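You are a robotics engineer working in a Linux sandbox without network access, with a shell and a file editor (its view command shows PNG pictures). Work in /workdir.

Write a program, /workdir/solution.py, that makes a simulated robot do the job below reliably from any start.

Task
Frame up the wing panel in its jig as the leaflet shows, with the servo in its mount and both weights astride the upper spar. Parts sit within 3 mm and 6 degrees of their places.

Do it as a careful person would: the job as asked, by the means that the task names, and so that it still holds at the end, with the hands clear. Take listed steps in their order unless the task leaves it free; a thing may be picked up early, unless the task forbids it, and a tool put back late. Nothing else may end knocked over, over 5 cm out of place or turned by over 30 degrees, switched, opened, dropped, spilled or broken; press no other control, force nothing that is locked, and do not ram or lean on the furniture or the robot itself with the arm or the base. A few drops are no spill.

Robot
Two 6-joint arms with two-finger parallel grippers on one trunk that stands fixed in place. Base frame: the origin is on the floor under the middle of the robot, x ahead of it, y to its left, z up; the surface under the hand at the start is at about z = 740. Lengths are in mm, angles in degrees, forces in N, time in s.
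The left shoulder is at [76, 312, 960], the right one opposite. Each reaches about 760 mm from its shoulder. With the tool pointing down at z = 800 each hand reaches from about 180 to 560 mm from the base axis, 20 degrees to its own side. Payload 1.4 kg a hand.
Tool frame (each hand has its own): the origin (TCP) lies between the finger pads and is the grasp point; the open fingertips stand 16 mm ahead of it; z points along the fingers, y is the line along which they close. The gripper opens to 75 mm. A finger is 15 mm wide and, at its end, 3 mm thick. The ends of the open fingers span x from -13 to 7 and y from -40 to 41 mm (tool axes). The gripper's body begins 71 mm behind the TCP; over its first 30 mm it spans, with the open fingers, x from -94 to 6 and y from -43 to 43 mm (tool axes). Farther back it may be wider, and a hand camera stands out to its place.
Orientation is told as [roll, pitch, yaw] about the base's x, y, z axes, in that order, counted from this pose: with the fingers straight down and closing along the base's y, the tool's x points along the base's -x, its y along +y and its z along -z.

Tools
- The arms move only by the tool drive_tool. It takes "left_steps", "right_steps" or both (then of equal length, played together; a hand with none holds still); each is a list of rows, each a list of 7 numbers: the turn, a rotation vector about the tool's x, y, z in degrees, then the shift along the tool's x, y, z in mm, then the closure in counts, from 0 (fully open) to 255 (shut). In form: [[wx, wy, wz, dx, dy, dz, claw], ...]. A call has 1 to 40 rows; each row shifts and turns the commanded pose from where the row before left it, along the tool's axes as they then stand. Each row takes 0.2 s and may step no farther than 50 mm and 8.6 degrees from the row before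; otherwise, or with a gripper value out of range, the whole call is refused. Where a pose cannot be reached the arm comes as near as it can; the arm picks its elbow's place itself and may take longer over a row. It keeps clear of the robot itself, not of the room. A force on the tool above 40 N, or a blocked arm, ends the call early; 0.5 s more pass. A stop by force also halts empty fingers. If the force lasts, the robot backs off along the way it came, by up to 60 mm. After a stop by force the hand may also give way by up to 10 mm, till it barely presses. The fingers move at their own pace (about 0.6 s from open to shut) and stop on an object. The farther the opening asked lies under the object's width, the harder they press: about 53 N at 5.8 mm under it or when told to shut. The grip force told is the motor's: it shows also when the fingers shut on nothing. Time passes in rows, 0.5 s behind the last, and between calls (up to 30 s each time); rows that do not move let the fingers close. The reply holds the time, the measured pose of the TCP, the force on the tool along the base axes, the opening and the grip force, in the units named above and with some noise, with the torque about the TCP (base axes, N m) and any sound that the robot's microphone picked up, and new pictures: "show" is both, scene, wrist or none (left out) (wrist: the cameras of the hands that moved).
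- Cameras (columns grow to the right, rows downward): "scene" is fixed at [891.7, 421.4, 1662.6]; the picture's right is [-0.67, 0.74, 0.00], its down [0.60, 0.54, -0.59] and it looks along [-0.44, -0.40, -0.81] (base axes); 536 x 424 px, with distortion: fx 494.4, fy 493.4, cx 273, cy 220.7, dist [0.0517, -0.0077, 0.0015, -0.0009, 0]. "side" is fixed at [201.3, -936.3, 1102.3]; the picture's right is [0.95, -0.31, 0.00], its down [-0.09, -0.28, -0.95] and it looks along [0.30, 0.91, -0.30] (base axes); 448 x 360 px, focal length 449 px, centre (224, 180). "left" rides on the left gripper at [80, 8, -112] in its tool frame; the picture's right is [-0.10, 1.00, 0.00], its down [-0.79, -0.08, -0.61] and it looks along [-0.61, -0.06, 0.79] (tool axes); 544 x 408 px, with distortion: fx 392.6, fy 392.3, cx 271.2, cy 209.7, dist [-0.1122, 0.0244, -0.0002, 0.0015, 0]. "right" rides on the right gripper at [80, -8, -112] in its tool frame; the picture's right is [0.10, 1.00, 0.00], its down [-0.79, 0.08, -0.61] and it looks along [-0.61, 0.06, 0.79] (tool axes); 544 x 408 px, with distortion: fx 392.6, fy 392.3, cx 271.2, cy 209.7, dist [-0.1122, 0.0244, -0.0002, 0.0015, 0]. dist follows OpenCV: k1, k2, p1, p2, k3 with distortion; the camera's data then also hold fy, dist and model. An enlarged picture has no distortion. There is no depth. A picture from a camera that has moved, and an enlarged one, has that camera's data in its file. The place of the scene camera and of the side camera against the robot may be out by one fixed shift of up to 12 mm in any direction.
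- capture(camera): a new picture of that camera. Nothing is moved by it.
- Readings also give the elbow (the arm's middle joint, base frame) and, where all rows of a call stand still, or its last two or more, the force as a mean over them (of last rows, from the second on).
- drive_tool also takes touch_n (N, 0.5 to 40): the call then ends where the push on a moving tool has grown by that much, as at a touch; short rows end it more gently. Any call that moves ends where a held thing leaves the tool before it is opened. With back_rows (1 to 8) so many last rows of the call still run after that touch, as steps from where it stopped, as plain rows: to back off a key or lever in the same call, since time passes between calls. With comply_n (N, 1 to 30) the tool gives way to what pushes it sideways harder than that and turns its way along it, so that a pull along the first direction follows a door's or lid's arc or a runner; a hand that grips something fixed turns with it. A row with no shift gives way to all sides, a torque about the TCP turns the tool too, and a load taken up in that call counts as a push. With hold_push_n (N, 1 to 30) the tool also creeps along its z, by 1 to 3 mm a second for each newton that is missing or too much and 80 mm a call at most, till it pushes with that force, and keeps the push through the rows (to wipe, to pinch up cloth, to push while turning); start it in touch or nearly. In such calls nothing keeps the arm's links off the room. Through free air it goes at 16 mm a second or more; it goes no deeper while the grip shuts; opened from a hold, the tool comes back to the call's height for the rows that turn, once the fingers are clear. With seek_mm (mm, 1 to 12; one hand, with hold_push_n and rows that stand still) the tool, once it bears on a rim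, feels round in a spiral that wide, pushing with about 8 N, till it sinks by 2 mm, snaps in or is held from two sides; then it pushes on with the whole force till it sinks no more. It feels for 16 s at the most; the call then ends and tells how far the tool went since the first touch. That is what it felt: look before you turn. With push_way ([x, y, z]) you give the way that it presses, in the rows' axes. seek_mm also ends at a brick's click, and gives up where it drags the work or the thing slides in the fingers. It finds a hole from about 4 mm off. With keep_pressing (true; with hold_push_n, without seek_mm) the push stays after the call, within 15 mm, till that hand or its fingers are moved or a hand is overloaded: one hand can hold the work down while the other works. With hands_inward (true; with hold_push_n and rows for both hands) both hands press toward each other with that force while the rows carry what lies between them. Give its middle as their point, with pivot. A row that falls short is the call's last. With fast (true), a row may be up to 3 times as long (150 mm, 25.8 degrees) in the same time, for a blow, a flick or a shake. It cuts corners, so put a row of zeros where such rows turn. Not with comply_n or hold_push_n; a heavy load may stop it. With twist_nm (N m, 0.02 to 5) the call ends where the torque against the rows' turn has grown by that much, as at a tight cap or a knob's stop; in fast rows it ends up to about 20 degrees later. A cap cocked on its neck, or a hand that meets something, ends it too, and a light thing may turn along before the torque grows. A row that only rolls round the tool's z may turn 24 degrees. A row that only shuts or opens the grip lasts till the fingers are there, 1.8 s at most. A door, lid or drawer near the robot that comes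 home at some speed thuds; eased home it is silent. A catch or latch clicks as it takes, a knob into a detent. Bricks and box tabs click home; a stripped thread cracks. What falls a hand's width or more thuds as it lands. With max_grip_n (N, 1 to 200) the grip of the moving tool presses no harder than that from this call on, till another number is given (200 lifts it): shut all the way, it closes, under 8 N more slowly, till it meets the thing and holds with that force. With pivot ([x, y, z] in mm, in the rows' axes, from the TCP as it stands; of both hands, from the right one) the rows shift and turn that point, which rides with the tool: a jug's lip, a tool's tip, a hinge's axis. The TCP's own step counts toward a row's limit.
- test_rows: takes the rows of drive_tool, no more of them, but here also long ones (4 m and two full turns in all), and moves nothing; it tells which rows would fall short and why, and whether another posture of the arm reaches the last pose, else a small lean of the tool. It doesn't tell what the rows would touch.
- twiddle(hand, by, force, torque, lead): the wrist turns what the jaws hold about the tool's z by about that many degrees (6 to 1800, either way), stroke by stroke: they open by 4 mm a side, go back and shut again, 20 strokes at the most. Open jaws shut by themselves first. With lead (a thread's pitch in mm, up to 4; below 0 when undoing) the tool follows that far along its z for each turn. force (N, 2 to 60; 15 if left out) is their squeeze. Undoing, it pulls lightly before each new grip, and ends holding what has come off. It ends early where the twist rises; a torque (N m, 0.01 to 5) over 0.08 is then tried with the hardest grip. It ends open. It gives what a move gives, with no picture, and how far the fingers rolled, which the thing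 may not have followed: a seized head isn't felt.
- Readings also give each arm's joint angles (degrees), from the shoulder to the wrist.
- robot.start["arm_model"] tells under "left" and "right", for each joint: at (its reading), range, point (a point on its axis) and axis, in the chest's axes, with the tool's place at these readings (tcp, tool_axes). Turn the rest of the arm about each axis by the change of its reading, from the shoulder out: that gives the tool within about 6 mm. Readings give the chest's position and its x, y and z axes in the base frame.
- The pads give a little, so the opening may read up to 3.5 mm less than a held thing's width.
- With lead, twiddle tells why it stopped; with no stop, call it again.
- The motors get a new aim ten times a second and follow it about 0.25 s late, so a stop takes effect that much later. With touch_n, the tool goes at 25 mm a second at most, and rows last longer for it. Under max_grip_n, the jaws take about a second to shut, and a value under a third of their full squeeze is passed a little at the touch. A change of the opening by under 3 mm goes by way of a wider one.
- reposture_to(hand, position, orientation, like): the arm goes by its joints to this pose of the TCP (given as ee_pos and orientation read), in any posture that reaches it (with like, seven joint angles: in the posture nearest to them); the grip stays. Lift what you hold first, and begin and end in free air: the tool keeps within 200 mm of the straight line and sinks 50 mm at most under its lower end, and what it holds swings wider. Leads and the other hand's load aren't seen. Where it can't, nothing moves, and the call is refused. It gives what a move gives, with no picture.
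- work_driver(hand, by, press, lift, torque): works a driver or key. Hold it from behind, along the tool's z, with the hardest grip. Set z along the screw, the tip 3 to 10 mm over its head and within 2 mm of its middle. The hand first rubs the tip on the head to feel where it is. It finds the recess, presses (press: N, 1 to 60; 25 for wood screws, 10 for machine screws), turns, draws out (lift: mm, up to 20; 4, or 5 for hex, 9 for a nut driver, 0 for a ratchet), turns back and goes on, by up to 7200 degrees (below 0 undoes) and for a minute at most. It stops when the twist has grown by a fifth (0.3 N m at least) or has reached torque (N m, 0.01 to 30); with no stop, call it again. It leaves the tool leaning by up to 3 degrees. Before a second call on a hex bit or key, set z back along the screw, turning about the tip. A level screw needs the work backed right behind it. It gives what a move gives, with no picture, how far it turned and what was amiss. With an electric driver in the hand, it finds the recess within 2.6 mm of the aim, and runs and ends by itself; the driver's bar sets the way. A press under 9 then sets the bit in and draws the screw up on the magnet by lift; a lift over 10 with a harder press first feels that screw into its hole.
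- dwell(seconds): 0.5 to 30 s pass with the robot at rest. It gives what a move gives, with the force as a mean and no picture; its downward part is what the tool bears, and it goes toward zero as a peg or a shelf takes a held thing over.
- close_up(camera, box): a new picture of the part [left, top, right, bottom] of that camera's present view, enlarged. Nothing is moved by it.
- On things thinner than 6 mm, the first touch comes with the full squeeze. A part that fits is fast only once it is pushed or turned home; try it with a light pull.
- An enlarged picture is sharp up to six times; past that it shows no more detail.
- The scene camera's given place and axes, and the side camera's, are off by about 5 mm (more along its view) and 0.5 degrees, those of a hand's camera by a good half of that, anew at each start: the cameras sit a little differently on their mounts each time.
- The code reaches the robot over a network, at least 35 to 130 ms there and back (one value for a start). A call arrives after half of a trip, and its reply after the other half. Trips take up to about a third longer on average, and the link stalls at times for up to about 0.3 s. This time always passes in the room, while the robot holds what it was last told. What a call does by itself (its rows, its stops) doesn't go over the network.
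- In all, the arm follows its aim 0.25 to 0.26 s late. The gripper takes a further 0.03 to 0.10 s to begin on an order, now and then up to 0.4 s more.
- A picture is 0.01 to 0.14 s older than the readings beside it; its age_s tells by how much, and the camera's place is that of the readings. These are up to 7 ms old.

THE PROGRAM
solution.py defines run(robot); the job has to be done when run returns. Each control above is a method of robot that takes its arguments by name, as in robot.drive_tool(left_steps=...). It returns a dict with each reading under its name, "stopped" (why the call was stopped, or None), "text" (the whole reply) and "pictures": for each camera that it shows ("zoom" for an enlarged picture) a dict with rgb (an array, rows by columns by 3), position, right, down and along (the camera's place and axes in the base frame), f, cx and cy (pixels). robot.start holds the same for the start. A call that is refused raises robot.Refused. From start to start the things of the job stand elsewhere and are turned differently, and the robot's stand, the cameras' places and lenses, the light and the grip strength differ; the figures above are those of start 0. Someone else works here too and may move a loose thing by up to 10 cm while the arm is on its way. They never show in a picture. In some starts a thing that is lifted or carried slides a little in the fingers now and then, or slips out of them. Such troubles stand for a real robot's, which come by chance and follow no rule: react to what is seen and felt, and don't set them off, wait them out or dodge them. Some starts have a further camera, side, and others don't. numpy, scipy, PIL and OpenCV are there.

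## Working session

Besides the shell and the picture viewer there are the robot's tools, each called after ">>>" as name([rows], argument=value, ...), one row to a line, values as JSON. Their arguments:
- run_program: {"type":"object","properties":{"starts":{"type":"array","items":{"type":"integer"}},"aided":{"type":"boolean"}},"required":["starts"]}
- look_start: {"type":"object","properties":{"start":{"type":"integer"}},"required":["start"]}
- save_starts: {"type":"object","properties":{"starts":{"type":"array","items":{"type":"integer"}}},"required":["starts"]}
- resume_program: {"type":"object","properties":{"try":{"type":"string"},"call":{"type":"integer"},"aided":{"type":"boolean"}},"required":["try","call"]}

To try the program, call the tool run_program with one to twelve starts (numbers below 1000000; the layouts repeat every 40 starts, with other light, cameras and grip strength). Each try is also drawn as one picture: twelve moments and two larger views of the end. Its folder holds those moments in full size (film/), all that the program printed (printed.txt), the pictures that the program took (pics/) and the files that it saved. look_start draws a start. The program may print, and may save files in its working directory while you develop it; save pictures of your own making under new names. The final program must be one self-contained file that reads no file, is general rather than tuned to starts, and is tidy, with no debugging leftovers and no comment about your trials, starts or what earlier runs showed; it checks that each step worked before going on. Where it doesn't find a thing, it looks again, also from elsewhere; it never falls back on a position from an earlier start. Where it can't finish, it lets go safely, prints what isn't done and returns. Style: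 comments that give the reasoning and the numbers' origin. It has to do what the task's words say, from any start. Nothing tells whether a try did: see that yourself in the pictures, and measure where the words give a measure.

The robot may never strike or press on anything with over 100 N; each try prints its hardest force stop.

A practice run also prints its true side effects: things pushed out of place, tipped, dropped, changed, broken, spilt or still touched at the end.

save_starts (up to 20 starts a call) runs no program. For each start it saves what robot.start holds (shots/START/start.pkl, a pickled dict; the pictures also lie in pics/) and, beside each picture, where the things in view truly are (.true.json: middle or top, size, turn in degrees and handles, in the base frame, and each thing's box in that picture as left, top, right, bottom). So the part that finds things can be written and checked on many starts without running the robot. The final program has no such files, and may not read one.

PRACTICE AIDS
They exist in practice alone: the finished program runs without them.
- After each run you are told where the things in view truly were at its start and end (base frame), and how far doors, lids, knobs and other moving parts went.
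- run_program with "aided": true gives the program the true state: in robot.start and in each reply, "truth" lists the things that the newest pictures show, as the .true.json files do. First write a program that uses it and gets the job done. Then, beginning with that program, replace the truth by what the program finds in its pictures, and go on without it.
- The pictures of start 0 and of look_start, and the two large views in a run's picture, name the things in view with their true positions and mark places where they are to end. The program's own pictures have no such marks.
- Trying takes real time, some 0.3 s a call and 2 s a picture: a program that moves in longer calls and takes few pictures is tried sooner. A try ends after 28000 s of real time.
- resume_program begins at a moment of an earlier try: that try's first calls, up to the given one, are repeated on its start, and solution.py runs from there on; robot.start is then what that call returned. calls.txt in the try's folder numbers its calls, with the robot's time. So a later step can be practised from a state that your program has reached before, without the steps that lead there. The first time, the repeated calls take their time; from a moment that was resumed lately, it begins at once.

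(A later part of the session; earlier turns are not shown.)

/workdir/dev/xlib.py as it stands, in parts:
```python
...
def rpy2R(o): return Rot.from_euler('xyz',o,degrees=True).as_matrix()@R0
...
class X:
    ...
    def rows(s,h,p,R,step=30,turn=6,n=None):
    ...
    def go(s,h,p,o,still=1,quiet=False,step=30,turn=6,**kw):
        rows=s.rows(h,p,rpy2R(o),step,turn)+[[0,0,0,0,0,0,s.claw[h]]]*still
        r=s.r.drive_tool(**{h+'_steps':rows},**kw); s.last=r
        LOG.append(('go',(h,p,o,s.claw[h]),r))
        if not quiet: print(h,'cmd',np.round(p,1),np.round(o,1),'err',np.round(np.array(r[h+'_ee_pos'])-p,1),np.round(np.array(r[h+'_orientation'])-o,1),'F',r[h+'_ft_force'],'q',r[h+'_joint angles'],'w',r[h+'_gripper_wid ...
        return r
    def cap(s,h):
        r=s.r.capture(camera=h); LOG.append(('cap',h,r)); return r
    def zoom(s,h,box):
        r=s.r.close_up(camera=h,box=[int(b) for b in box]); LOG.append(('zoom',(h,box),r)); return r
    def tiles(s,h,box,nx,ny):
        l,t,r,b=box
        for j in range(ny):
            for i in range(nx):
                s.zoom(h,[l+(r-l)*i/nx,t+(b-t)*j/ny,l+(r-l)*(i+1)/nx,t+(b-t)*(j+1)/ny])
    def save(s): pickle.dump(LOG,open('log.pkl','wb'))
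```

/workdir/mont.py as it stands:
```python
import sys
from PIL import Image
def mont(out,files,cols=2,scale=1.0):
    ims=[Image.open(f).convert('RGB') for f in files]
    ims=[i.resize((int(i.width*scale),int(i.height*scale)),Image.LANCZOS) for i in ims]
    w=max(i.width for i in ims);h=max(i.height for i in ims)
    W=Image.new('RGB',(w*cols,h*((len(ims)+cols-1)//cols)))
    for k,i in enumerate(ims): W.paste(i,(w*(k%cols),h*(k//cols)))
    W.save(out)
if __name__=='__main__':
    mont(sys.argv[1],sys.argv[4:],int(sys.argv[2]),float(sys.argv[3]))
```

View /workdir/pics/m.png

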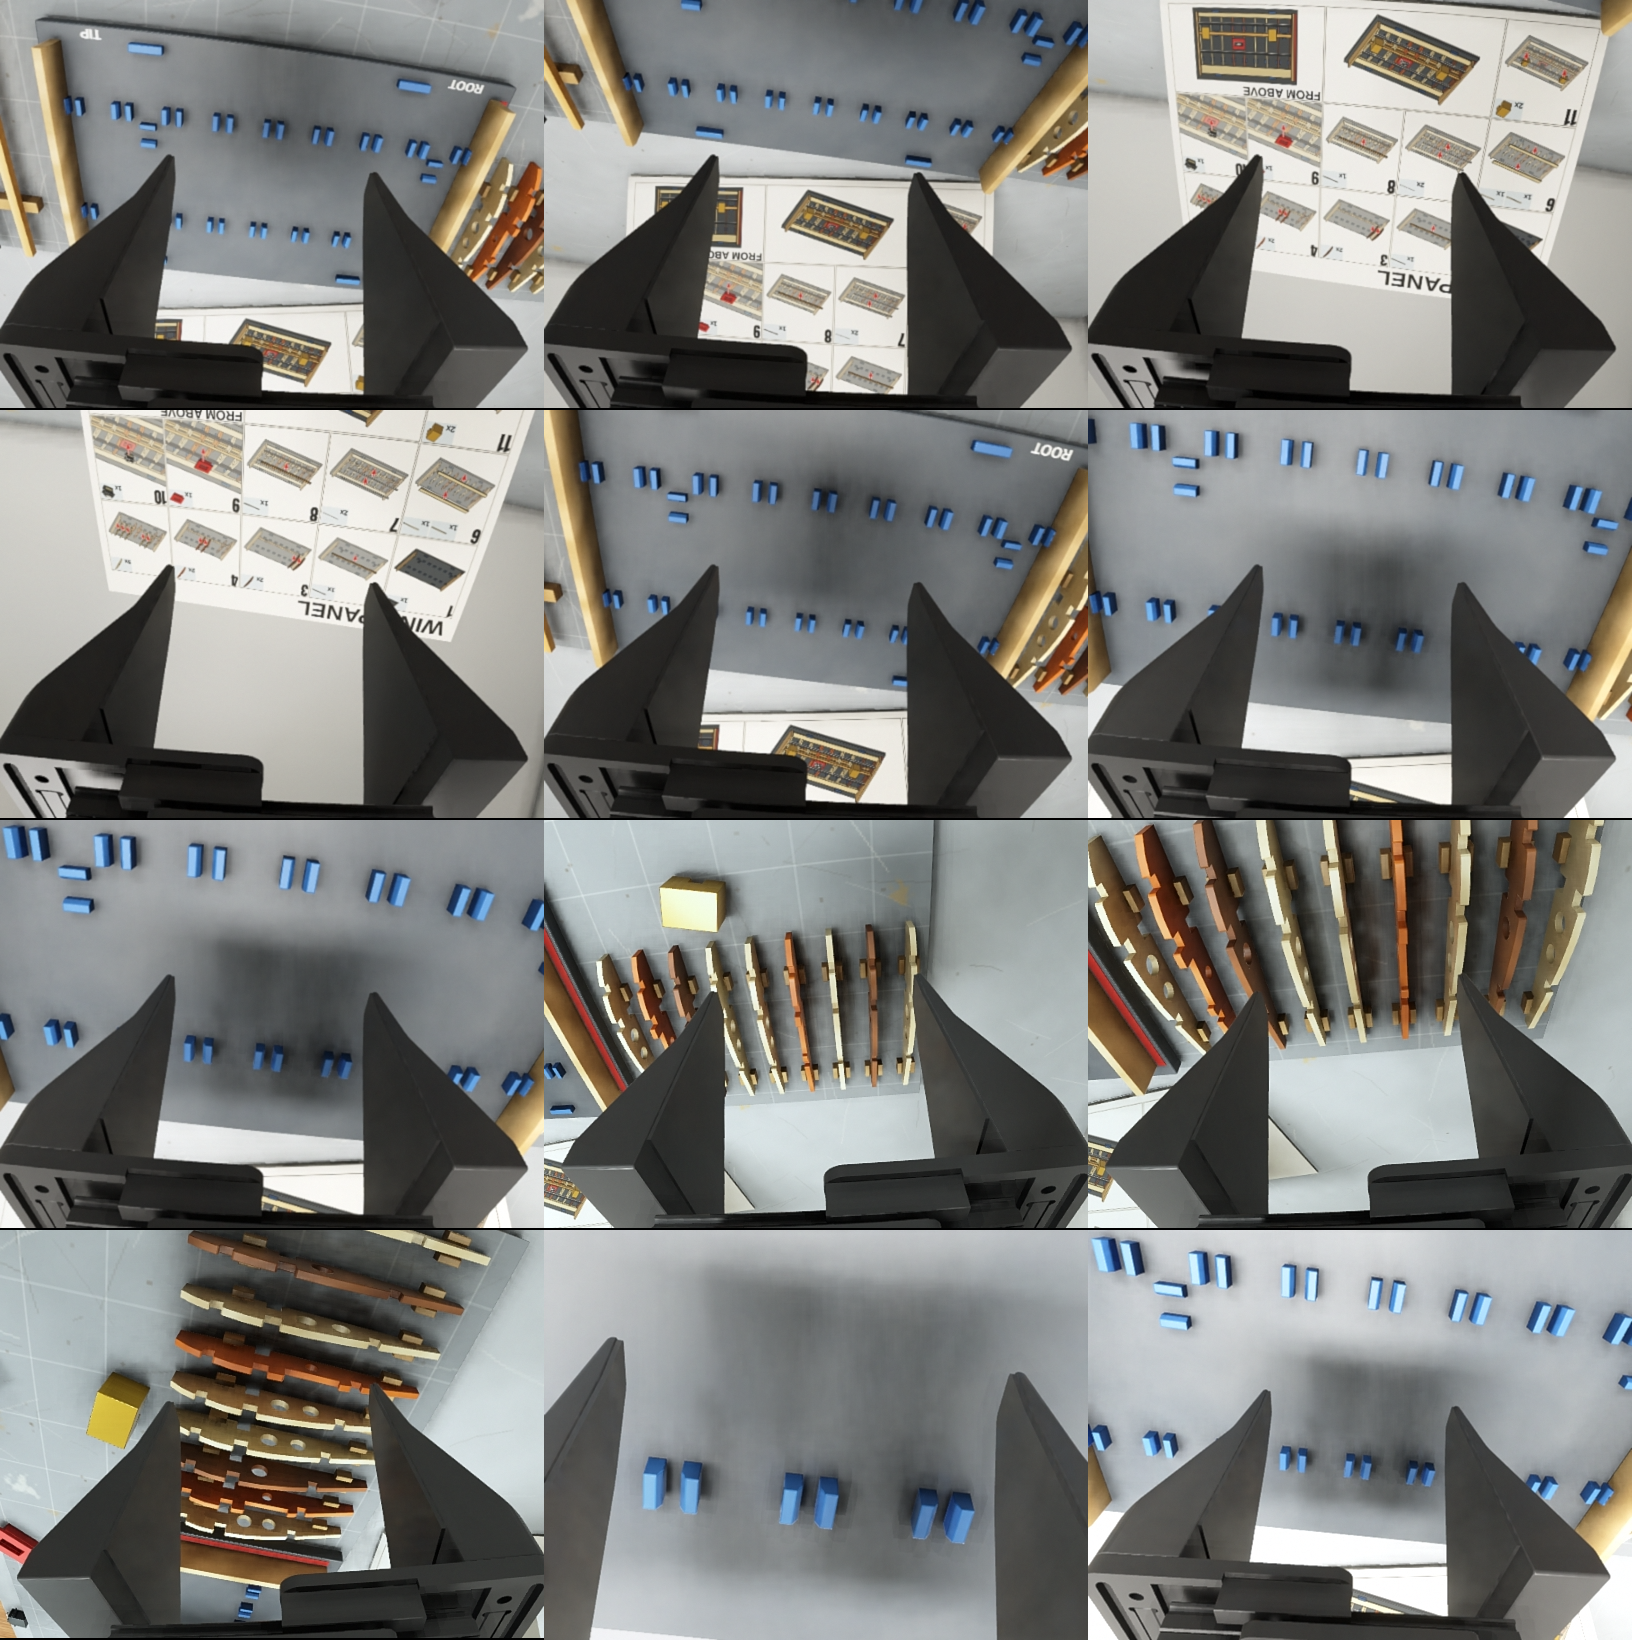

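```bash
cd /workdir; cat dev/xlib.py > solution.py; cat >> solution.py <<'E'
def run(robot):
    x=X(robot); q=dict(quiet=True)
    x.go('right',[300,-300,950],[0,0,0],**q)
    x.go('right',[480,-160,960],[0,-50,0],still=4,**q); x.cap('right')
    for b in ([90,0,230,100],[240,0,410,110],[415,20,520,100],[80,85,175,160],[160,90,255,165],[245,100,340,170],[320,105,415,180],[400,110,500,190]): x.zoom('right',b)
    x.go('right',[480,-160,1000],[0,-60,0],still=4,**q); x.cap('right')
    for b in ([90,85,185,160],[160,95,255,170],[230,105,325,180],[305,110,400,185]): x.zoom('right',b)
    x.go('right',[420,-160,930],[0,0,0],**q)
    x.go('right',[330,-70,840],[0,0,0],still=4,**q); x.cap('right'); x.zoom('right',[136,20,408,224])
    x.go('right',[330,-300,930],[0,0,0],**q)
    x.go('left',[400,250,930],[0,0,0],**q)
    x.go('left',[500,265,900],[0,0,-90],**q)
    x.go('left',[500,245,830],[30,0,-90][::1] if 0 else [0,-25,-90],still=4); x.cap('left')
    x.tiles('left',[60,20,484,220],2,1)
    x.go('left',[500,220,810],[0,-35,-90],still=4); x.cap('left')
    x.tiles('left',[60,0,484,200],2,1)
    x.go('left',[500,200,900],[0,0,-90],**q)
    x.save()
E
```

```text
(no output)
```

>>> run_program(starts=[2])

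```text
start 2: the program ran to its end; ended at 30 s after 33 calls; force stops 0; side effects: none; picture: runs/004_start2/film.png
truly, at the start (base frame, mm): brown root rib middle [502.0, 97.0, 766.0], turned -90.0 degrees; brown root rib middle [502.0, 237.0, 766.0], turned -90.0 degrees; balsa rib middle [502.0, 265.0, 766.0], turned -90.0 degrees; balsa rib middle [502.0, 41.0, 766.0], turned -90.0 degrees; orange servo rib middle [502.0, 181.0, 766.0], turned -90.0 degrees; orange servo rib middle [502.0, 69.0, 766.0], turned -90.0 degrees; balsa rib middle [502.0, 153.0, 766.0], turned -90.0 degrees; balsa rib middle [502.0, 209.0, 766.0], turned -90.0 degrees; balsa rib middle [502.0, 125.0, 766.0], turned -90.0 degrees; spruce spar middle [432.0, -382.0, 768.0], turned 0.0 degrees; spruce spar middle [432.0, -456.0, 768.0], turned 0.0 degrees; carbon spar middle [432.0, -419.0, 767.0], turned 0.0 degrees; carbon spar middle [432.0, -493.0, 767.0], turned 0.0 degrees; leading edge strip middle [432.0, -530.0, 770.0], turned 0.0 degrees; trailing edge strip middle [432.0, -574.0, 768.0], turned 0.0 degrees; servo mount middle [288.0, -66.0, 757.0], turned 142.0 degrees
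truly, at the end (base frame, mm): brown root rib middle [502.0, 97.0, 766.0], turned -90.0 degrees; brown root rib middle [502.0, 237.0, 766.0], turned -90.0 degrees; balsa rib middle [502.0, 265.0, 766.0], turned -90.0 degrees; balsa rib middle [502.0, 41.0, 766.0], turned -90.0 degrees; orange servo rib middle [502.0, 181.0, 766.0], turned -90.0 degrees; orange servo rib middle [502.0, 69.0, 766.0], turned -90.0 degrees; balsa rib middle [502.0, 153.0, 766.0], turned -90.0 degrees; balsa rib middle [502.0, 209.0, 766.0], turned -90.0 degrees; balsa rib middle [502.0, 125.0, 766.0], turned -90.0 degrees; spruce spar middle [432.0, -382.0, 768.0], turned 0.0 degrees; spruce spar middle [432.0, -456.0, 768.0], turned 0.0 degrees; carbon spar middle [432.0, -419.0, 767.0], turned 0.0 degrees; carbon spar middle [432.0, -493.0, 767.0], turned 0.0 degrees; leading edge strip middle [432.0, -530.0, 770.0], turned 0.0 degrees; trailing edge strip middle [432.0, -574.0, 768.0], turned 0.0 degrees; servo mount middle [288.0, -66.0, 757.0], turned 142.0 degrees
left cmd [500 245 830] [  0 -25 -90] err [ 1.3 -0.1  4. ] [0.2 0.2 0.2] F [-0.1, -0.7, 1.0] q [3.3, 42.6, 0.0, 78.8, 56.8, 65.2, -86.1] w 75.1 t 25.4 None
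left cmd [500 220 810] [  0 -35 -90] err [1.2 0.  3.5] [ 0.5  0.3 -0.3] F [-1.1, 0.0, 0.7] q [2.8, 44.6, 0.0, 82.2, 50.8, 55.4, -86.6] w 75.1 t 27.5 None
```

```bash
cd /workdir; R=$(ls -d runs/* | tail -1); ls $R/pics/*.png | xargs -n1 basename | tr '\n' ' '; python3 - <<E
import glob
from PIL import Image
f=sorted(glob.glob('$R/pics/*zoom.png'))
def m(out,fs,cols,sc):
    ims=[Image.open(x).rotate(180) for x in fs]; ims=[i.resize((int(i.width*sc),int(i.height*sc)),Image.LANCZOS) for i in ims]
    w=max(i.width for i in ims);h=max(i.height for i in ims)
    W=Image.new('RGB',(w*cols,h*((len(ims)+cols-1)//cols)))
    for k,i in enumerate(ims): W.paste(i,(w*(k%cols),h*(k//cols)))
    W.save(out)
m('pics/m.png',f[:2],2,1.7)
m('pics/m2.png',f[2:12][::-1][:9],3,1.1)
E
```

```text
000_left.png 000_right.png 000_scene.png 000_side.png 004_right.png 005_zoom.png 006_zoom.png 007_zoom.png 008_zoom.png 009_zoom.png 010_zoom.png 011_zoom.png 012_zoom.png 014_right.png 015_zoom.png 016_zoom.png 017_zoom.png 018_zoom.png 022_right.png 023_zoom.png 030_left.png 031_zoom.png 032_zoom.png 034_left.png 035_zoom.png 036_zoom.png 
```

View /workdir/pics/m.png

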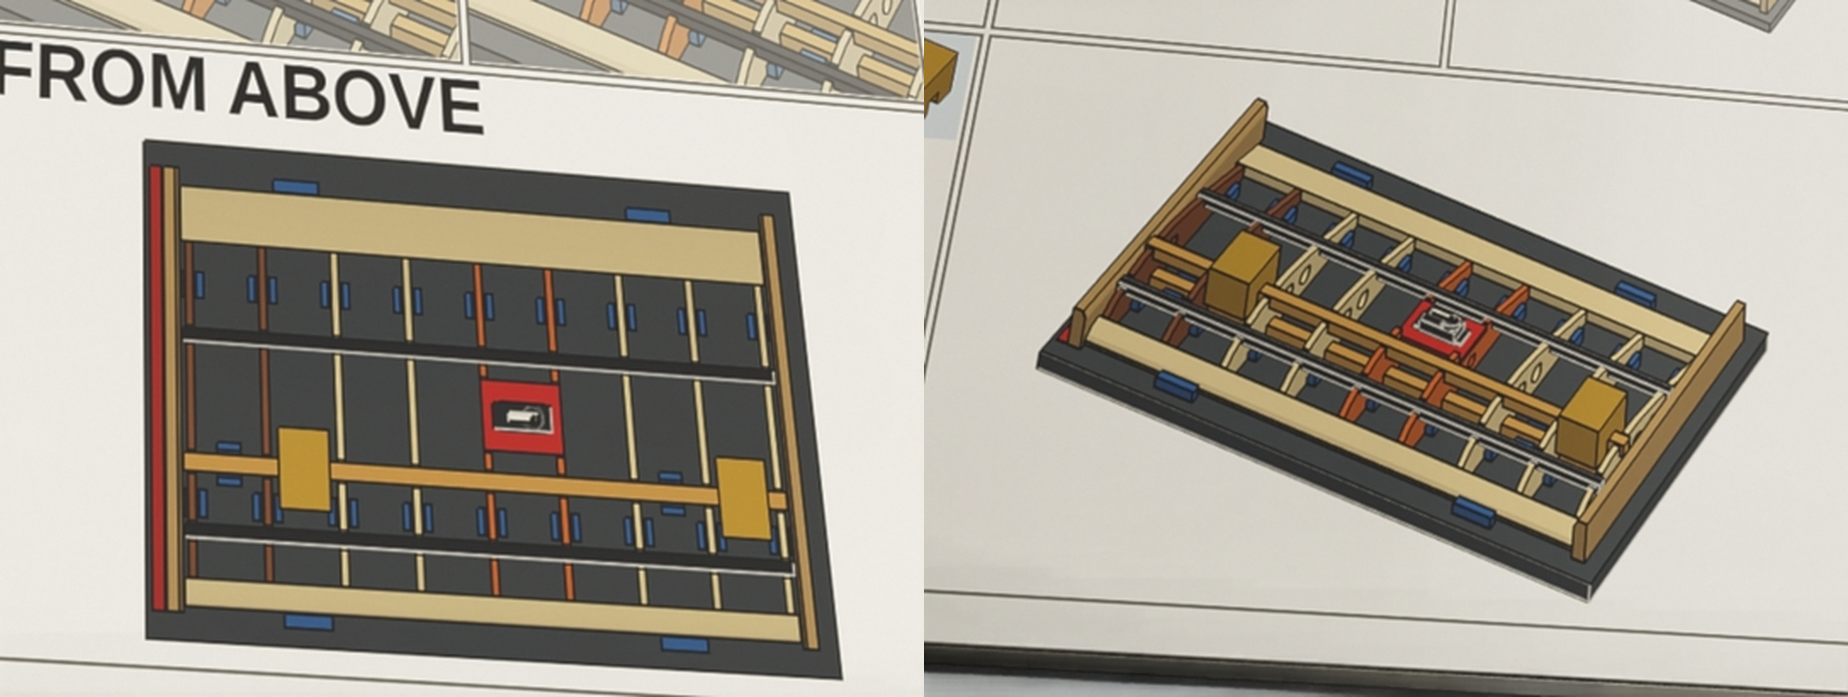

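View /workdir/pics/m2.png

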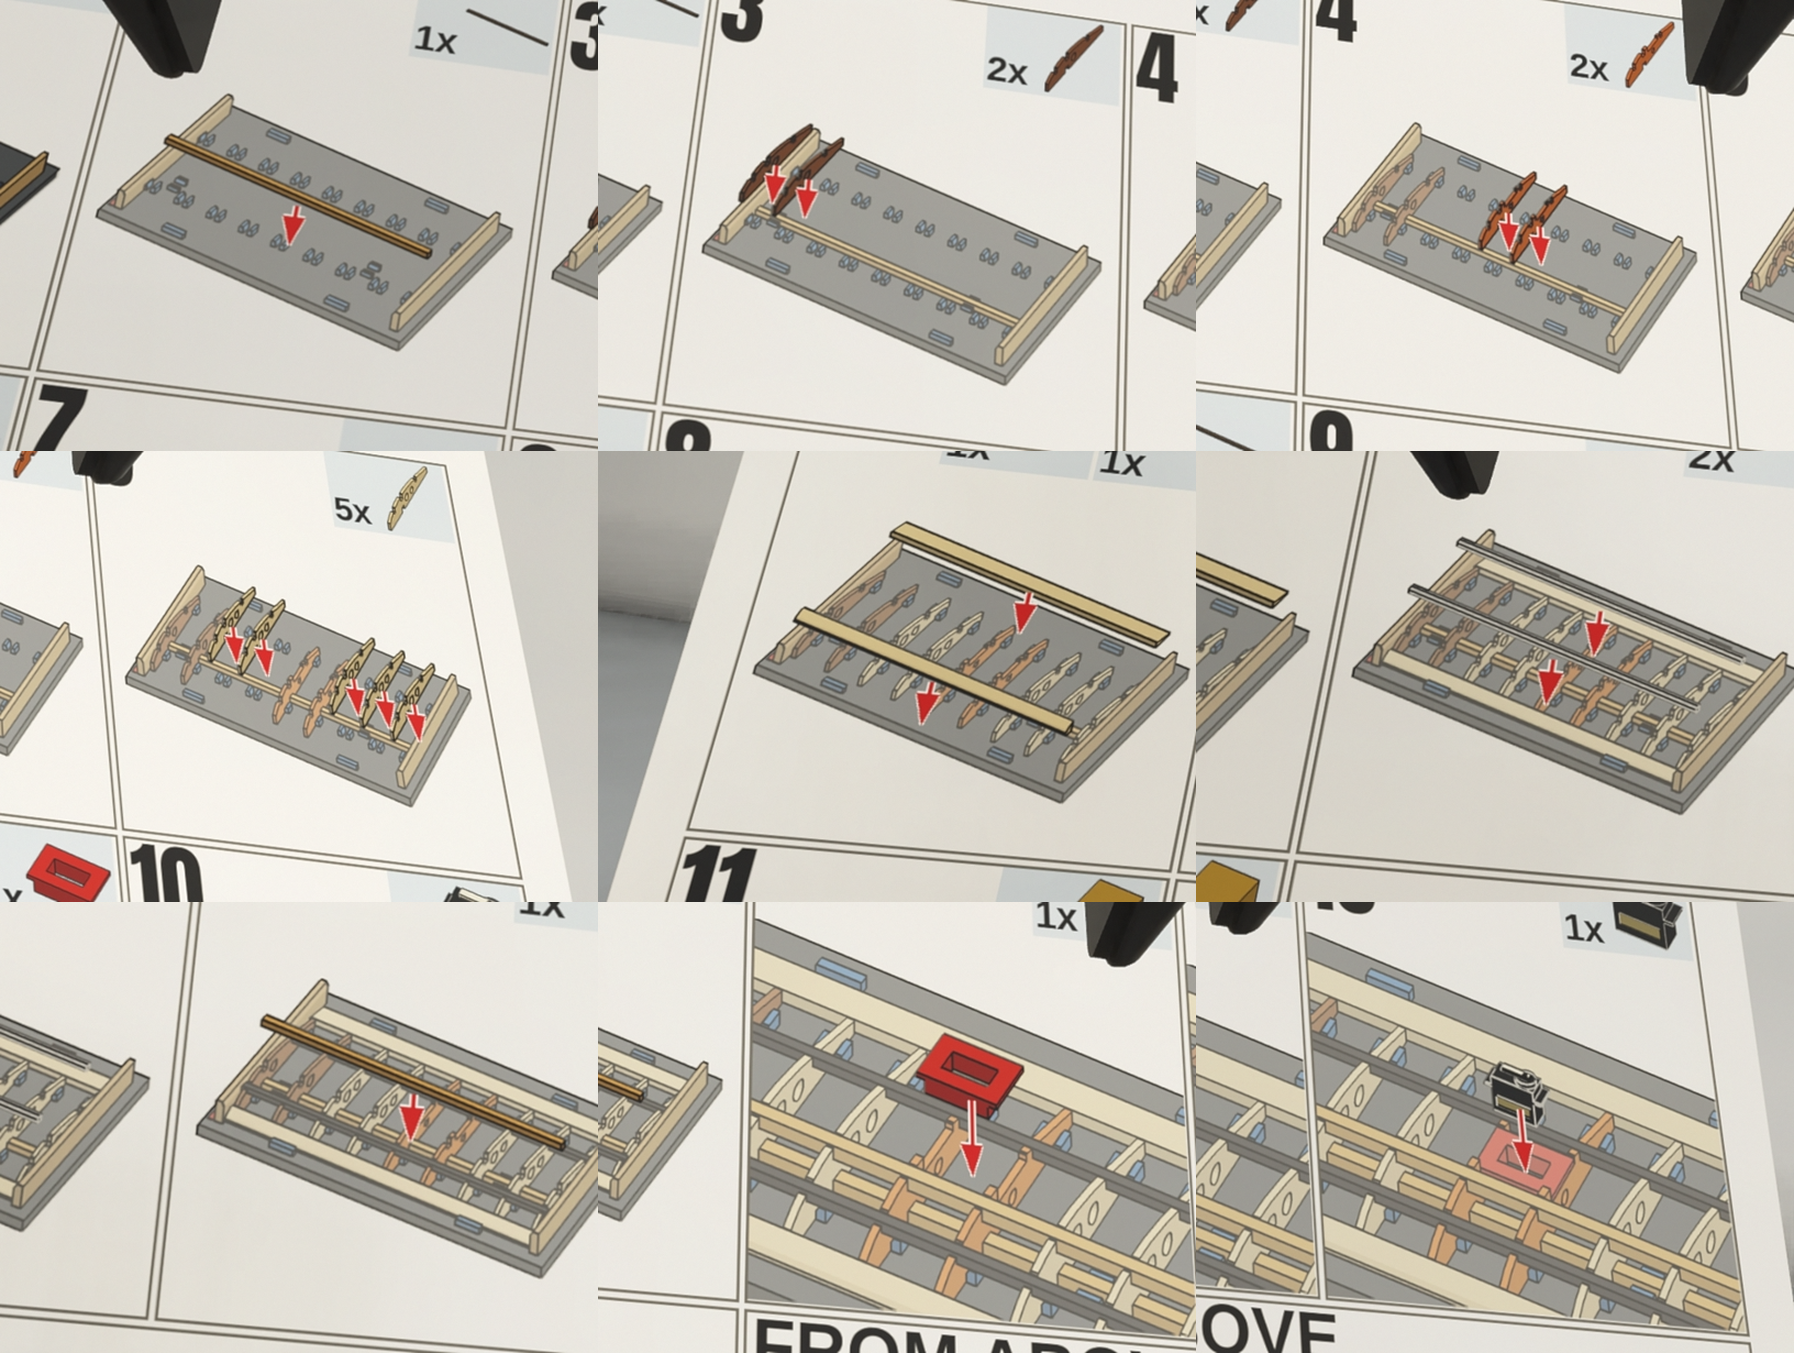

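```bash
cd /workdir; R=runs/004_start2/pics; python3 mont.py pics/m.png 3 1.1 $R/030_left.png $R/03[12]_zoom.png $R/034_left.png $R/03[56]_zoom.png $R/022_right.png $R/023_zoom.png $R/007_zoom.png
```

```text
(no output)
```

View /workdir/pics/m.png

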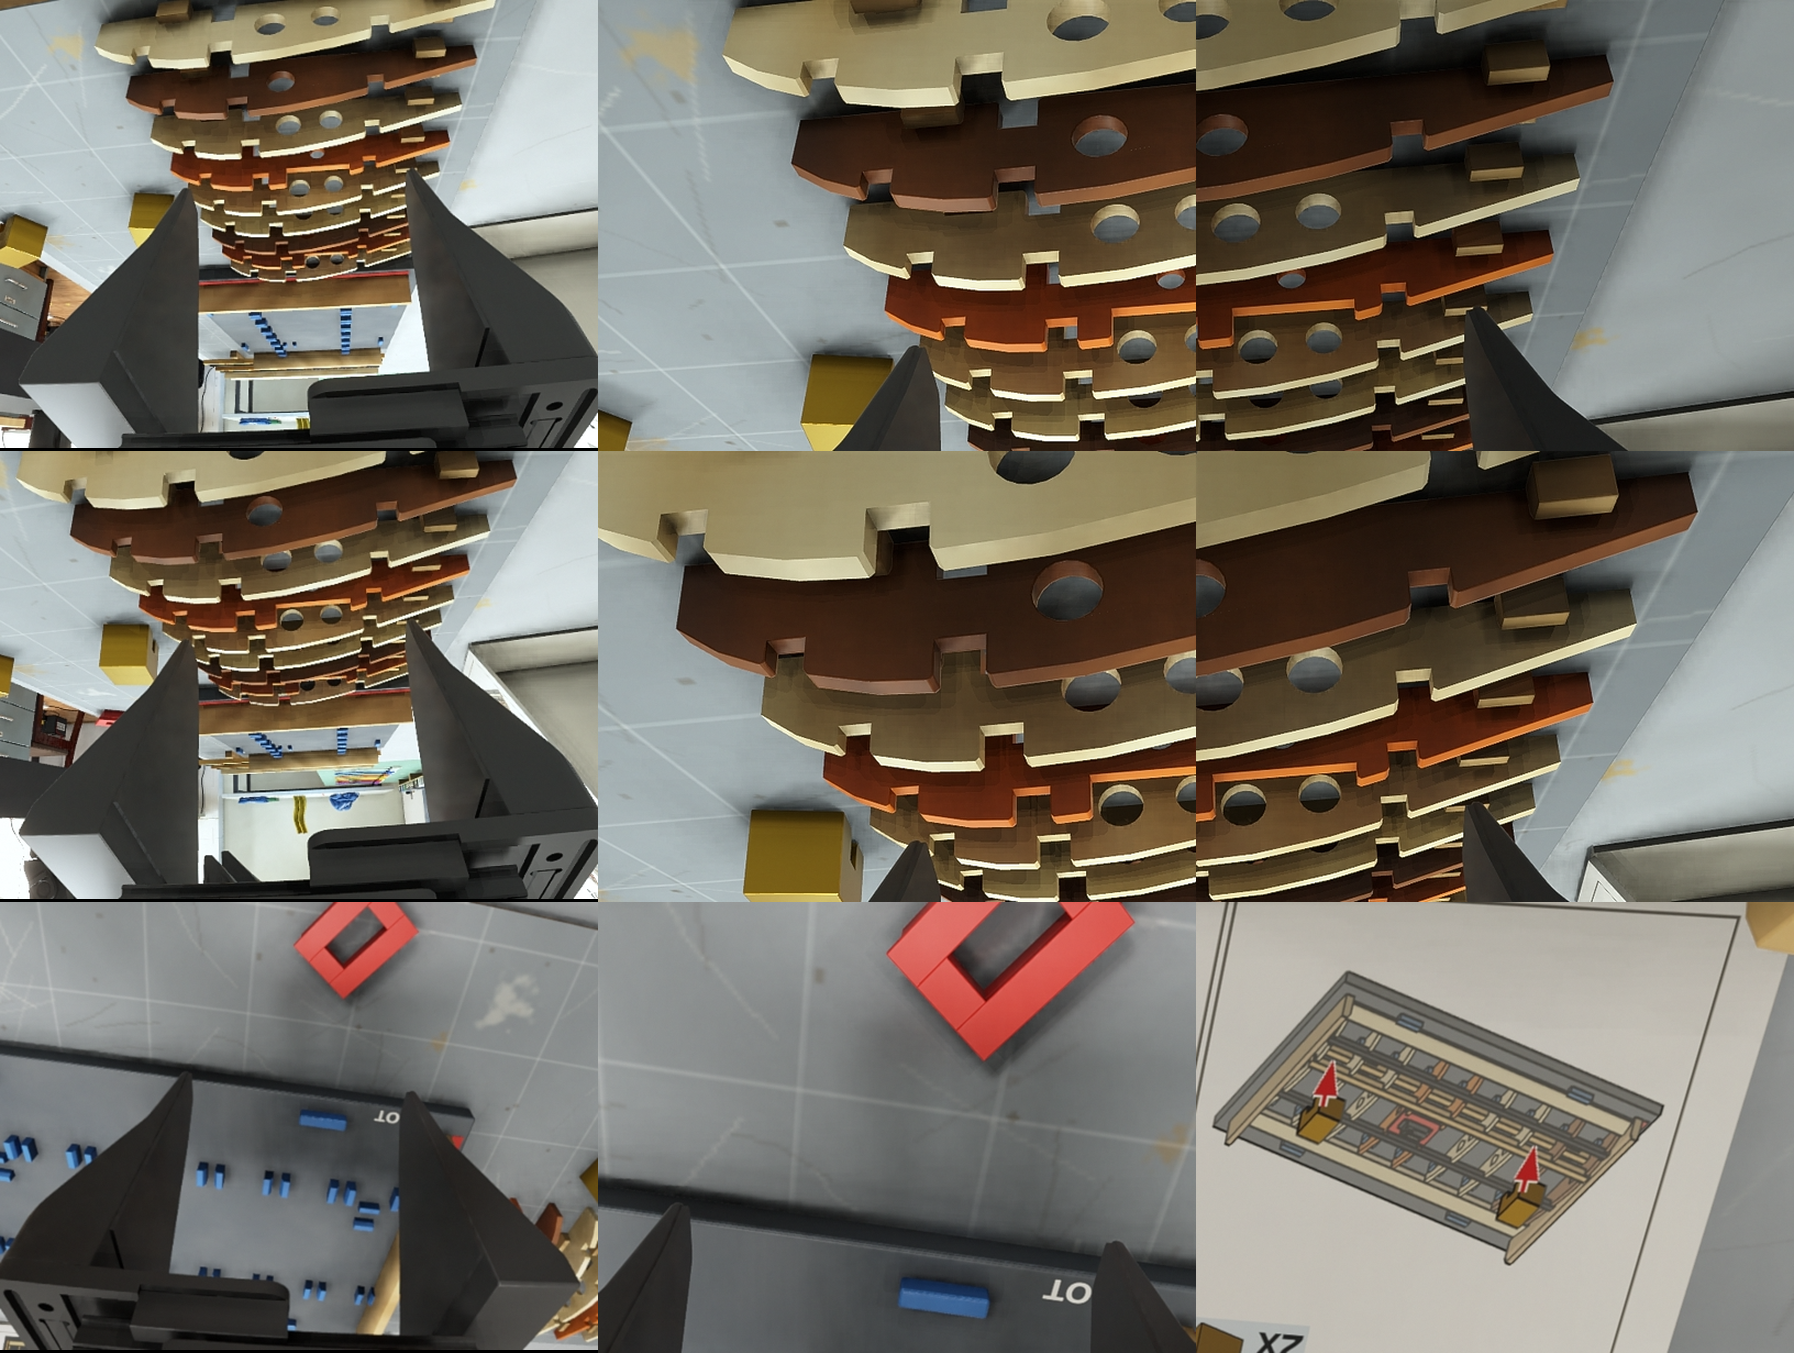

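```bash
cd /workdir; cat > dev/plan.py <<'E'
import cv2,json,numpy as np
from scipy.optimize import least_squares
from scipy.spatial.transform import Rotation as Rot
im=cv2.imread('runs/004_start2/pics/005_zoom.png'); J=json.load(open('runs/004_start2/pics/005_zoom.json'))
g=cv2.cvtColor(im,cv2.COLOR_BGR2GRAY)
m=(g<140).astype(np.uint8); m=cv2.morphologyEx(m,cv2.MORPH_OPEN,np.ones((2,2),np.uint8))
cs,_=cv2.findContours(m,cv2.RETR_EXTERNAL,cv2.CHAIN_APPROX_NONE); c=max(cs,key=cv2.contourArea)
q=cv2.approxPolyDP(c,8,True)[:,0].astype(float); print(q)
P=c[:,0].astype(float); L=[]
for i in range(4):
    a,b=q[i],q[(i+1)%4]; d=(b-a)/np.linalg.norm(b-a); n=np.array([-d[1],d[0]]); s=(P-a)@d
    k=(abs((P-a)@n)<3)&(s>10)&(s<np.linalg.norm(b-a)-10); mu=P[k].mean(0); v=np.linalg.svd(P[k]-mu)[2][1]; L.append([*v,-v@mu])
q=np.array([np.cross(L[i-1],L[i]) for i in range(4)]); q=q[:,:2]/q[:,2:]
print(q)
def f(p):
    X=np.array([[0,0,0],[0,p[6],0],[1,p[6],0],[1,0,0]])@Rot.from_rotvec(p[:3]).as_matrix().T+p[3:6]
    return (X[:,:2]/X[:,2:]*J['f']+[J['cx'],J['cy']]-q).ravel()
r=least_squares(f,[0.5,0,0,-2,-2,4,0.6]); print(r.x,r.fun)
H=cv2.getPerspectiveTransform(q.astype(np.float32),np.float32([[1440,1000],[1440,40],[40,40],[40,1000]]))
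cv2.imwrite('pics/m.png',cv2.warpPerspective(im,H,(1480,1040),flags=cv2.INTER_CUBIC))
E
python3 dev/plan.py
```

```text
[[ 49.  11.]
 [ 80. 297.]
 [460. 327.]
 [458.  35.]]
[[ 48.75382739  10.83474547]
 [ 80.24270988 297.16782409]
 [460.19392966 328.28315993]
 [458.43172064  34.67056743]]
[ 0.41808353  0.1343369   0.09218073 -1.52655106 -1.88072858  3.35146319
  0.64023995] [ 9.21029422e-04 -3.69069269e-04 -9.60637973e-04 -8.39771140e-05
  1.72265539e-03  1.75015366e-04 -1.62269820e-03  2.70257766e-04]
```

View /workdir/pics/m.png

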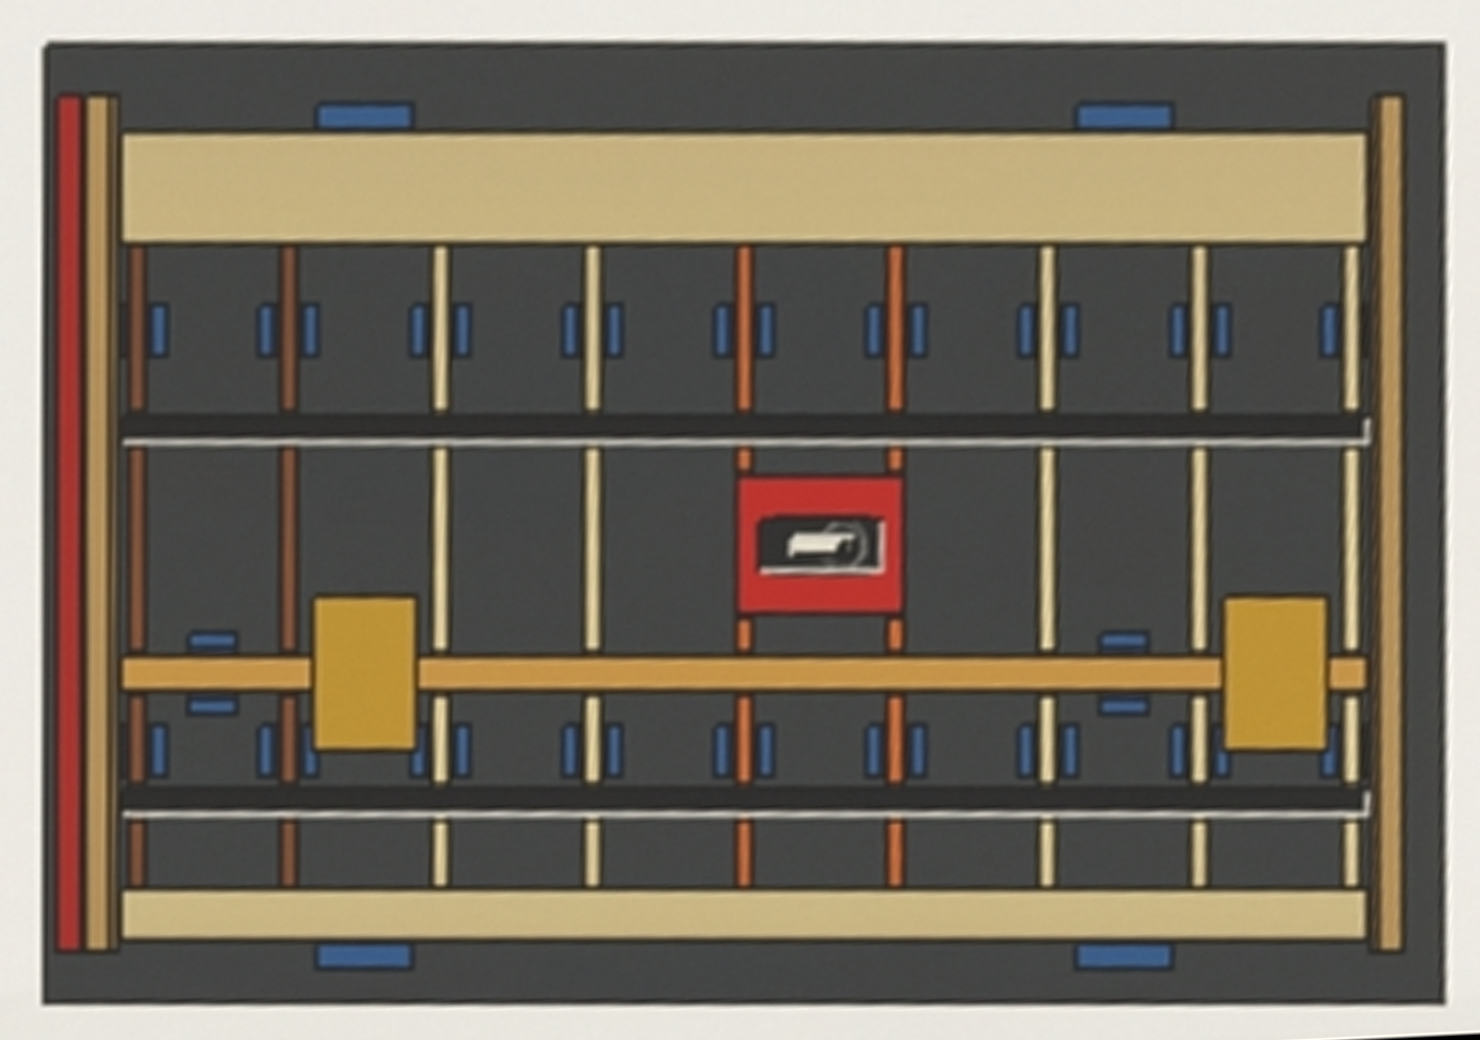

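```bash
cd /workdir
cat > dev/v0.py <<'E'
import numpy as np, cv2
from scipy.spatial.transform import Rotation as Rot
E
cat dev/xlib.py > solution.py; cat >> solution.py <<'E'
def run(robot):
    x=X(robot); q=dict(quiet=True,still=5)
    F=[0,0,544,408]
    x.go('right',[300,-300,950],[0,0,0],**q)
    rng=np.random.default_rng(1)
    def look(h,tx,ty,d,yaw,pitch,roll=0,z2=False):
        R=rpy2R([roll,pitch,yaw]); a=R@np.array([-0.7,0,0.71]); a=R@np.array([-0.45,0,0.89])
        cam=np.array([tx,ty,765])-a*d; p=cam-R@np.array([80,0,-112])
        if p[2]<815: p[2]=815
        t=robot.test_rows(**{h+'_steps':X.rows(type('o',(),dict(cmd=dict(x.cmd),claw=x.claw))(),h,p,R,500,400)})
        if 'short' in t['text'] and 'no row' not in t['text'].lower(): print('skip',p.round(),yaw,pitch,t['text'][:200]); return
        x.go(h,p,[roll,pitch,yaw],**q); x.zoom(h,F)
        if z2: x.zoom(h,[170,20,374,173])
    for a in [(480,-160,330,0,0),(470,-160,220,0,-10),(470,-60,200,0,-15),(470,-260,200,0,0),(470,-280,170,0,-25,0,1),(480,-200,200,45,0),(490,-180,200,90,0),(490,-50,170,90,-20,0,1),(490,-60,180,90,-20,-15),(480,-250,200,-45,0),(490,-250,200,-90,0),(490,-290,170,-90,-25,0,1),(560,-220,190,0,-25,0,1),(420,-230,170,0,0,0,1),(470,-160,220,0,-10,20),(470,-160,220,0,-10,-20),(470,-160,220,0,-10)]:
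        look('right',*a)
    x.go('right',[330,-350,950],[0,0,0],**q)
    x.go('left',[380,100,950],[0,0,0],**q)
    for a in [(470,-50,300,0,-20),(470,-50,200,0,-20),(470,-80,220,-45,-10),(480,-80,220,-90,-10),(480,-40,180,-60,-20,0,1),(480,-60,250,-30,-20,-15),(470,-50,200,0,-20)]:
        look('left',*a)
    x.save()
E
```

```text
(no output)
```

>>> run_program(starts=[2], aided=true)

```text
start 2: the program ran to its end; ended at 81 s after 77 calls; force stops 0; side effects: none; picture: runs/005_start2/film.png
truly, at the start (base frame, mm): brown root rib middle [502.0, 97.0, 766.0], turned -90.0 degrees; brown root rib middle [502.0, 237.0, 766.0], turned -90.0 degrees; balsa rib middle [502.0, 265.0, 766.0], turned -90.0 degrees; balsa rib middle [502.0, 41.0, 766.0], turned -90.0 degrees; orange servo rib middle [502.0, 181.0, 766.0], turned -90.0 degrees; orange servo rib middle [502.0, 69.0, 766.0], turned -90.0 degrees; balsa rib middle [502.0, 153.0, 766.0], turned -90.0 degrees; balsa rib middle [502.0, 209.0, 766.0], turned -90.0 degrees; balsa rib middle [502.0, 125.0, 766.0], turned -90.0 degrees; spruce spar middle [432.0, -382.0, 768.0], turned 0.0 degrees; spruce spar middle [432.0, -456.0, 768.0], turned 0.0 degrees; carbon spar middle [432.0, -419.0, 767.0], turned 0.0 degrees; carbon spar middle [432.0, -493.0, 767.0], turned 0.0 degrees; leading edge strip middle [432.0, -530.0, 770.0], turned 0.0 degrees; trailing edge strip middle [432.0, -574.0, 768.0], turned 0.0 degrees; servo mount middle [288.0, -66.0, 757.0], turned 142.0 degrees
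truly, at the end (base frame, mm): brown root rib middle [502.0, 97.0, 766.0], turned -90.0 degrees; brown root rib middle [502.0, 237.0, 766.0], turned -90.0 degrees; balsa rib middle [502.0, 265.0, 766.0], turned -90.0 degrees; balsa rib middle [502.0, 41.0, 766.0], turned -90.0 degrees; orange servo rib middle [502.0, 181.0, 766.0], turned -90.0 degrees; orange servo rib middle [502.0, 69.0, 766.0], turned -90.0 degrees; balsa rib middle [502.0, 153.0, 766.0], turned -90.0 degrees; balsa rib middle [502.0, 209.0, 766.0], turned -90.0 degrees; balsa rib middle [502.0, 125.0, 766.0], turned -90.0 degrees; spruce spar middle [432.0, -382.0, 768.0], turned 0.0 degrees; spruce spar middle [432.0, -456.0, 768.0], turned 0.0 degrees; carbon spar middle [432.0, -419.0, 767.0], turned 0.0 degrees; carbon spar middle [432.0, -493.0, 767.0], turned 0.0 degrees; leading edge strip middle [432.0, -530.0, 770.0], turned 0.0 degrees; trailing edge strip middle [432.0, -574.0, 768.0], turned 0.0 degrees; servo mount middle [288.0, -66.0, 757.0], turned 142.0 degrees
skip [446. -56. 844.] -45 -10 left hand would fall short: row 1 (row 1: the arm can't take that pose from this posture; short by 4.0 mm and 6.0 degrees; no clear posture reaches the last pose from here; it does with the tool turne
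skip [480. -47. 844.] -90 -10 left hand would fall short: row 1 (row 1: the arm can't take that pose from this posture; short by 15.0 mm and 25.0 degrees; no clear posture reaches the last pose from here; it does with the tool tur
```

```bash
cd /workdir; R=runs/005_start2/pics; python3 mont.py pics/m.png 4 0.85 $(ls $R/*_zoom.png | head -24); ls $R/*zoom.png | wc -l
```

```text
28
```

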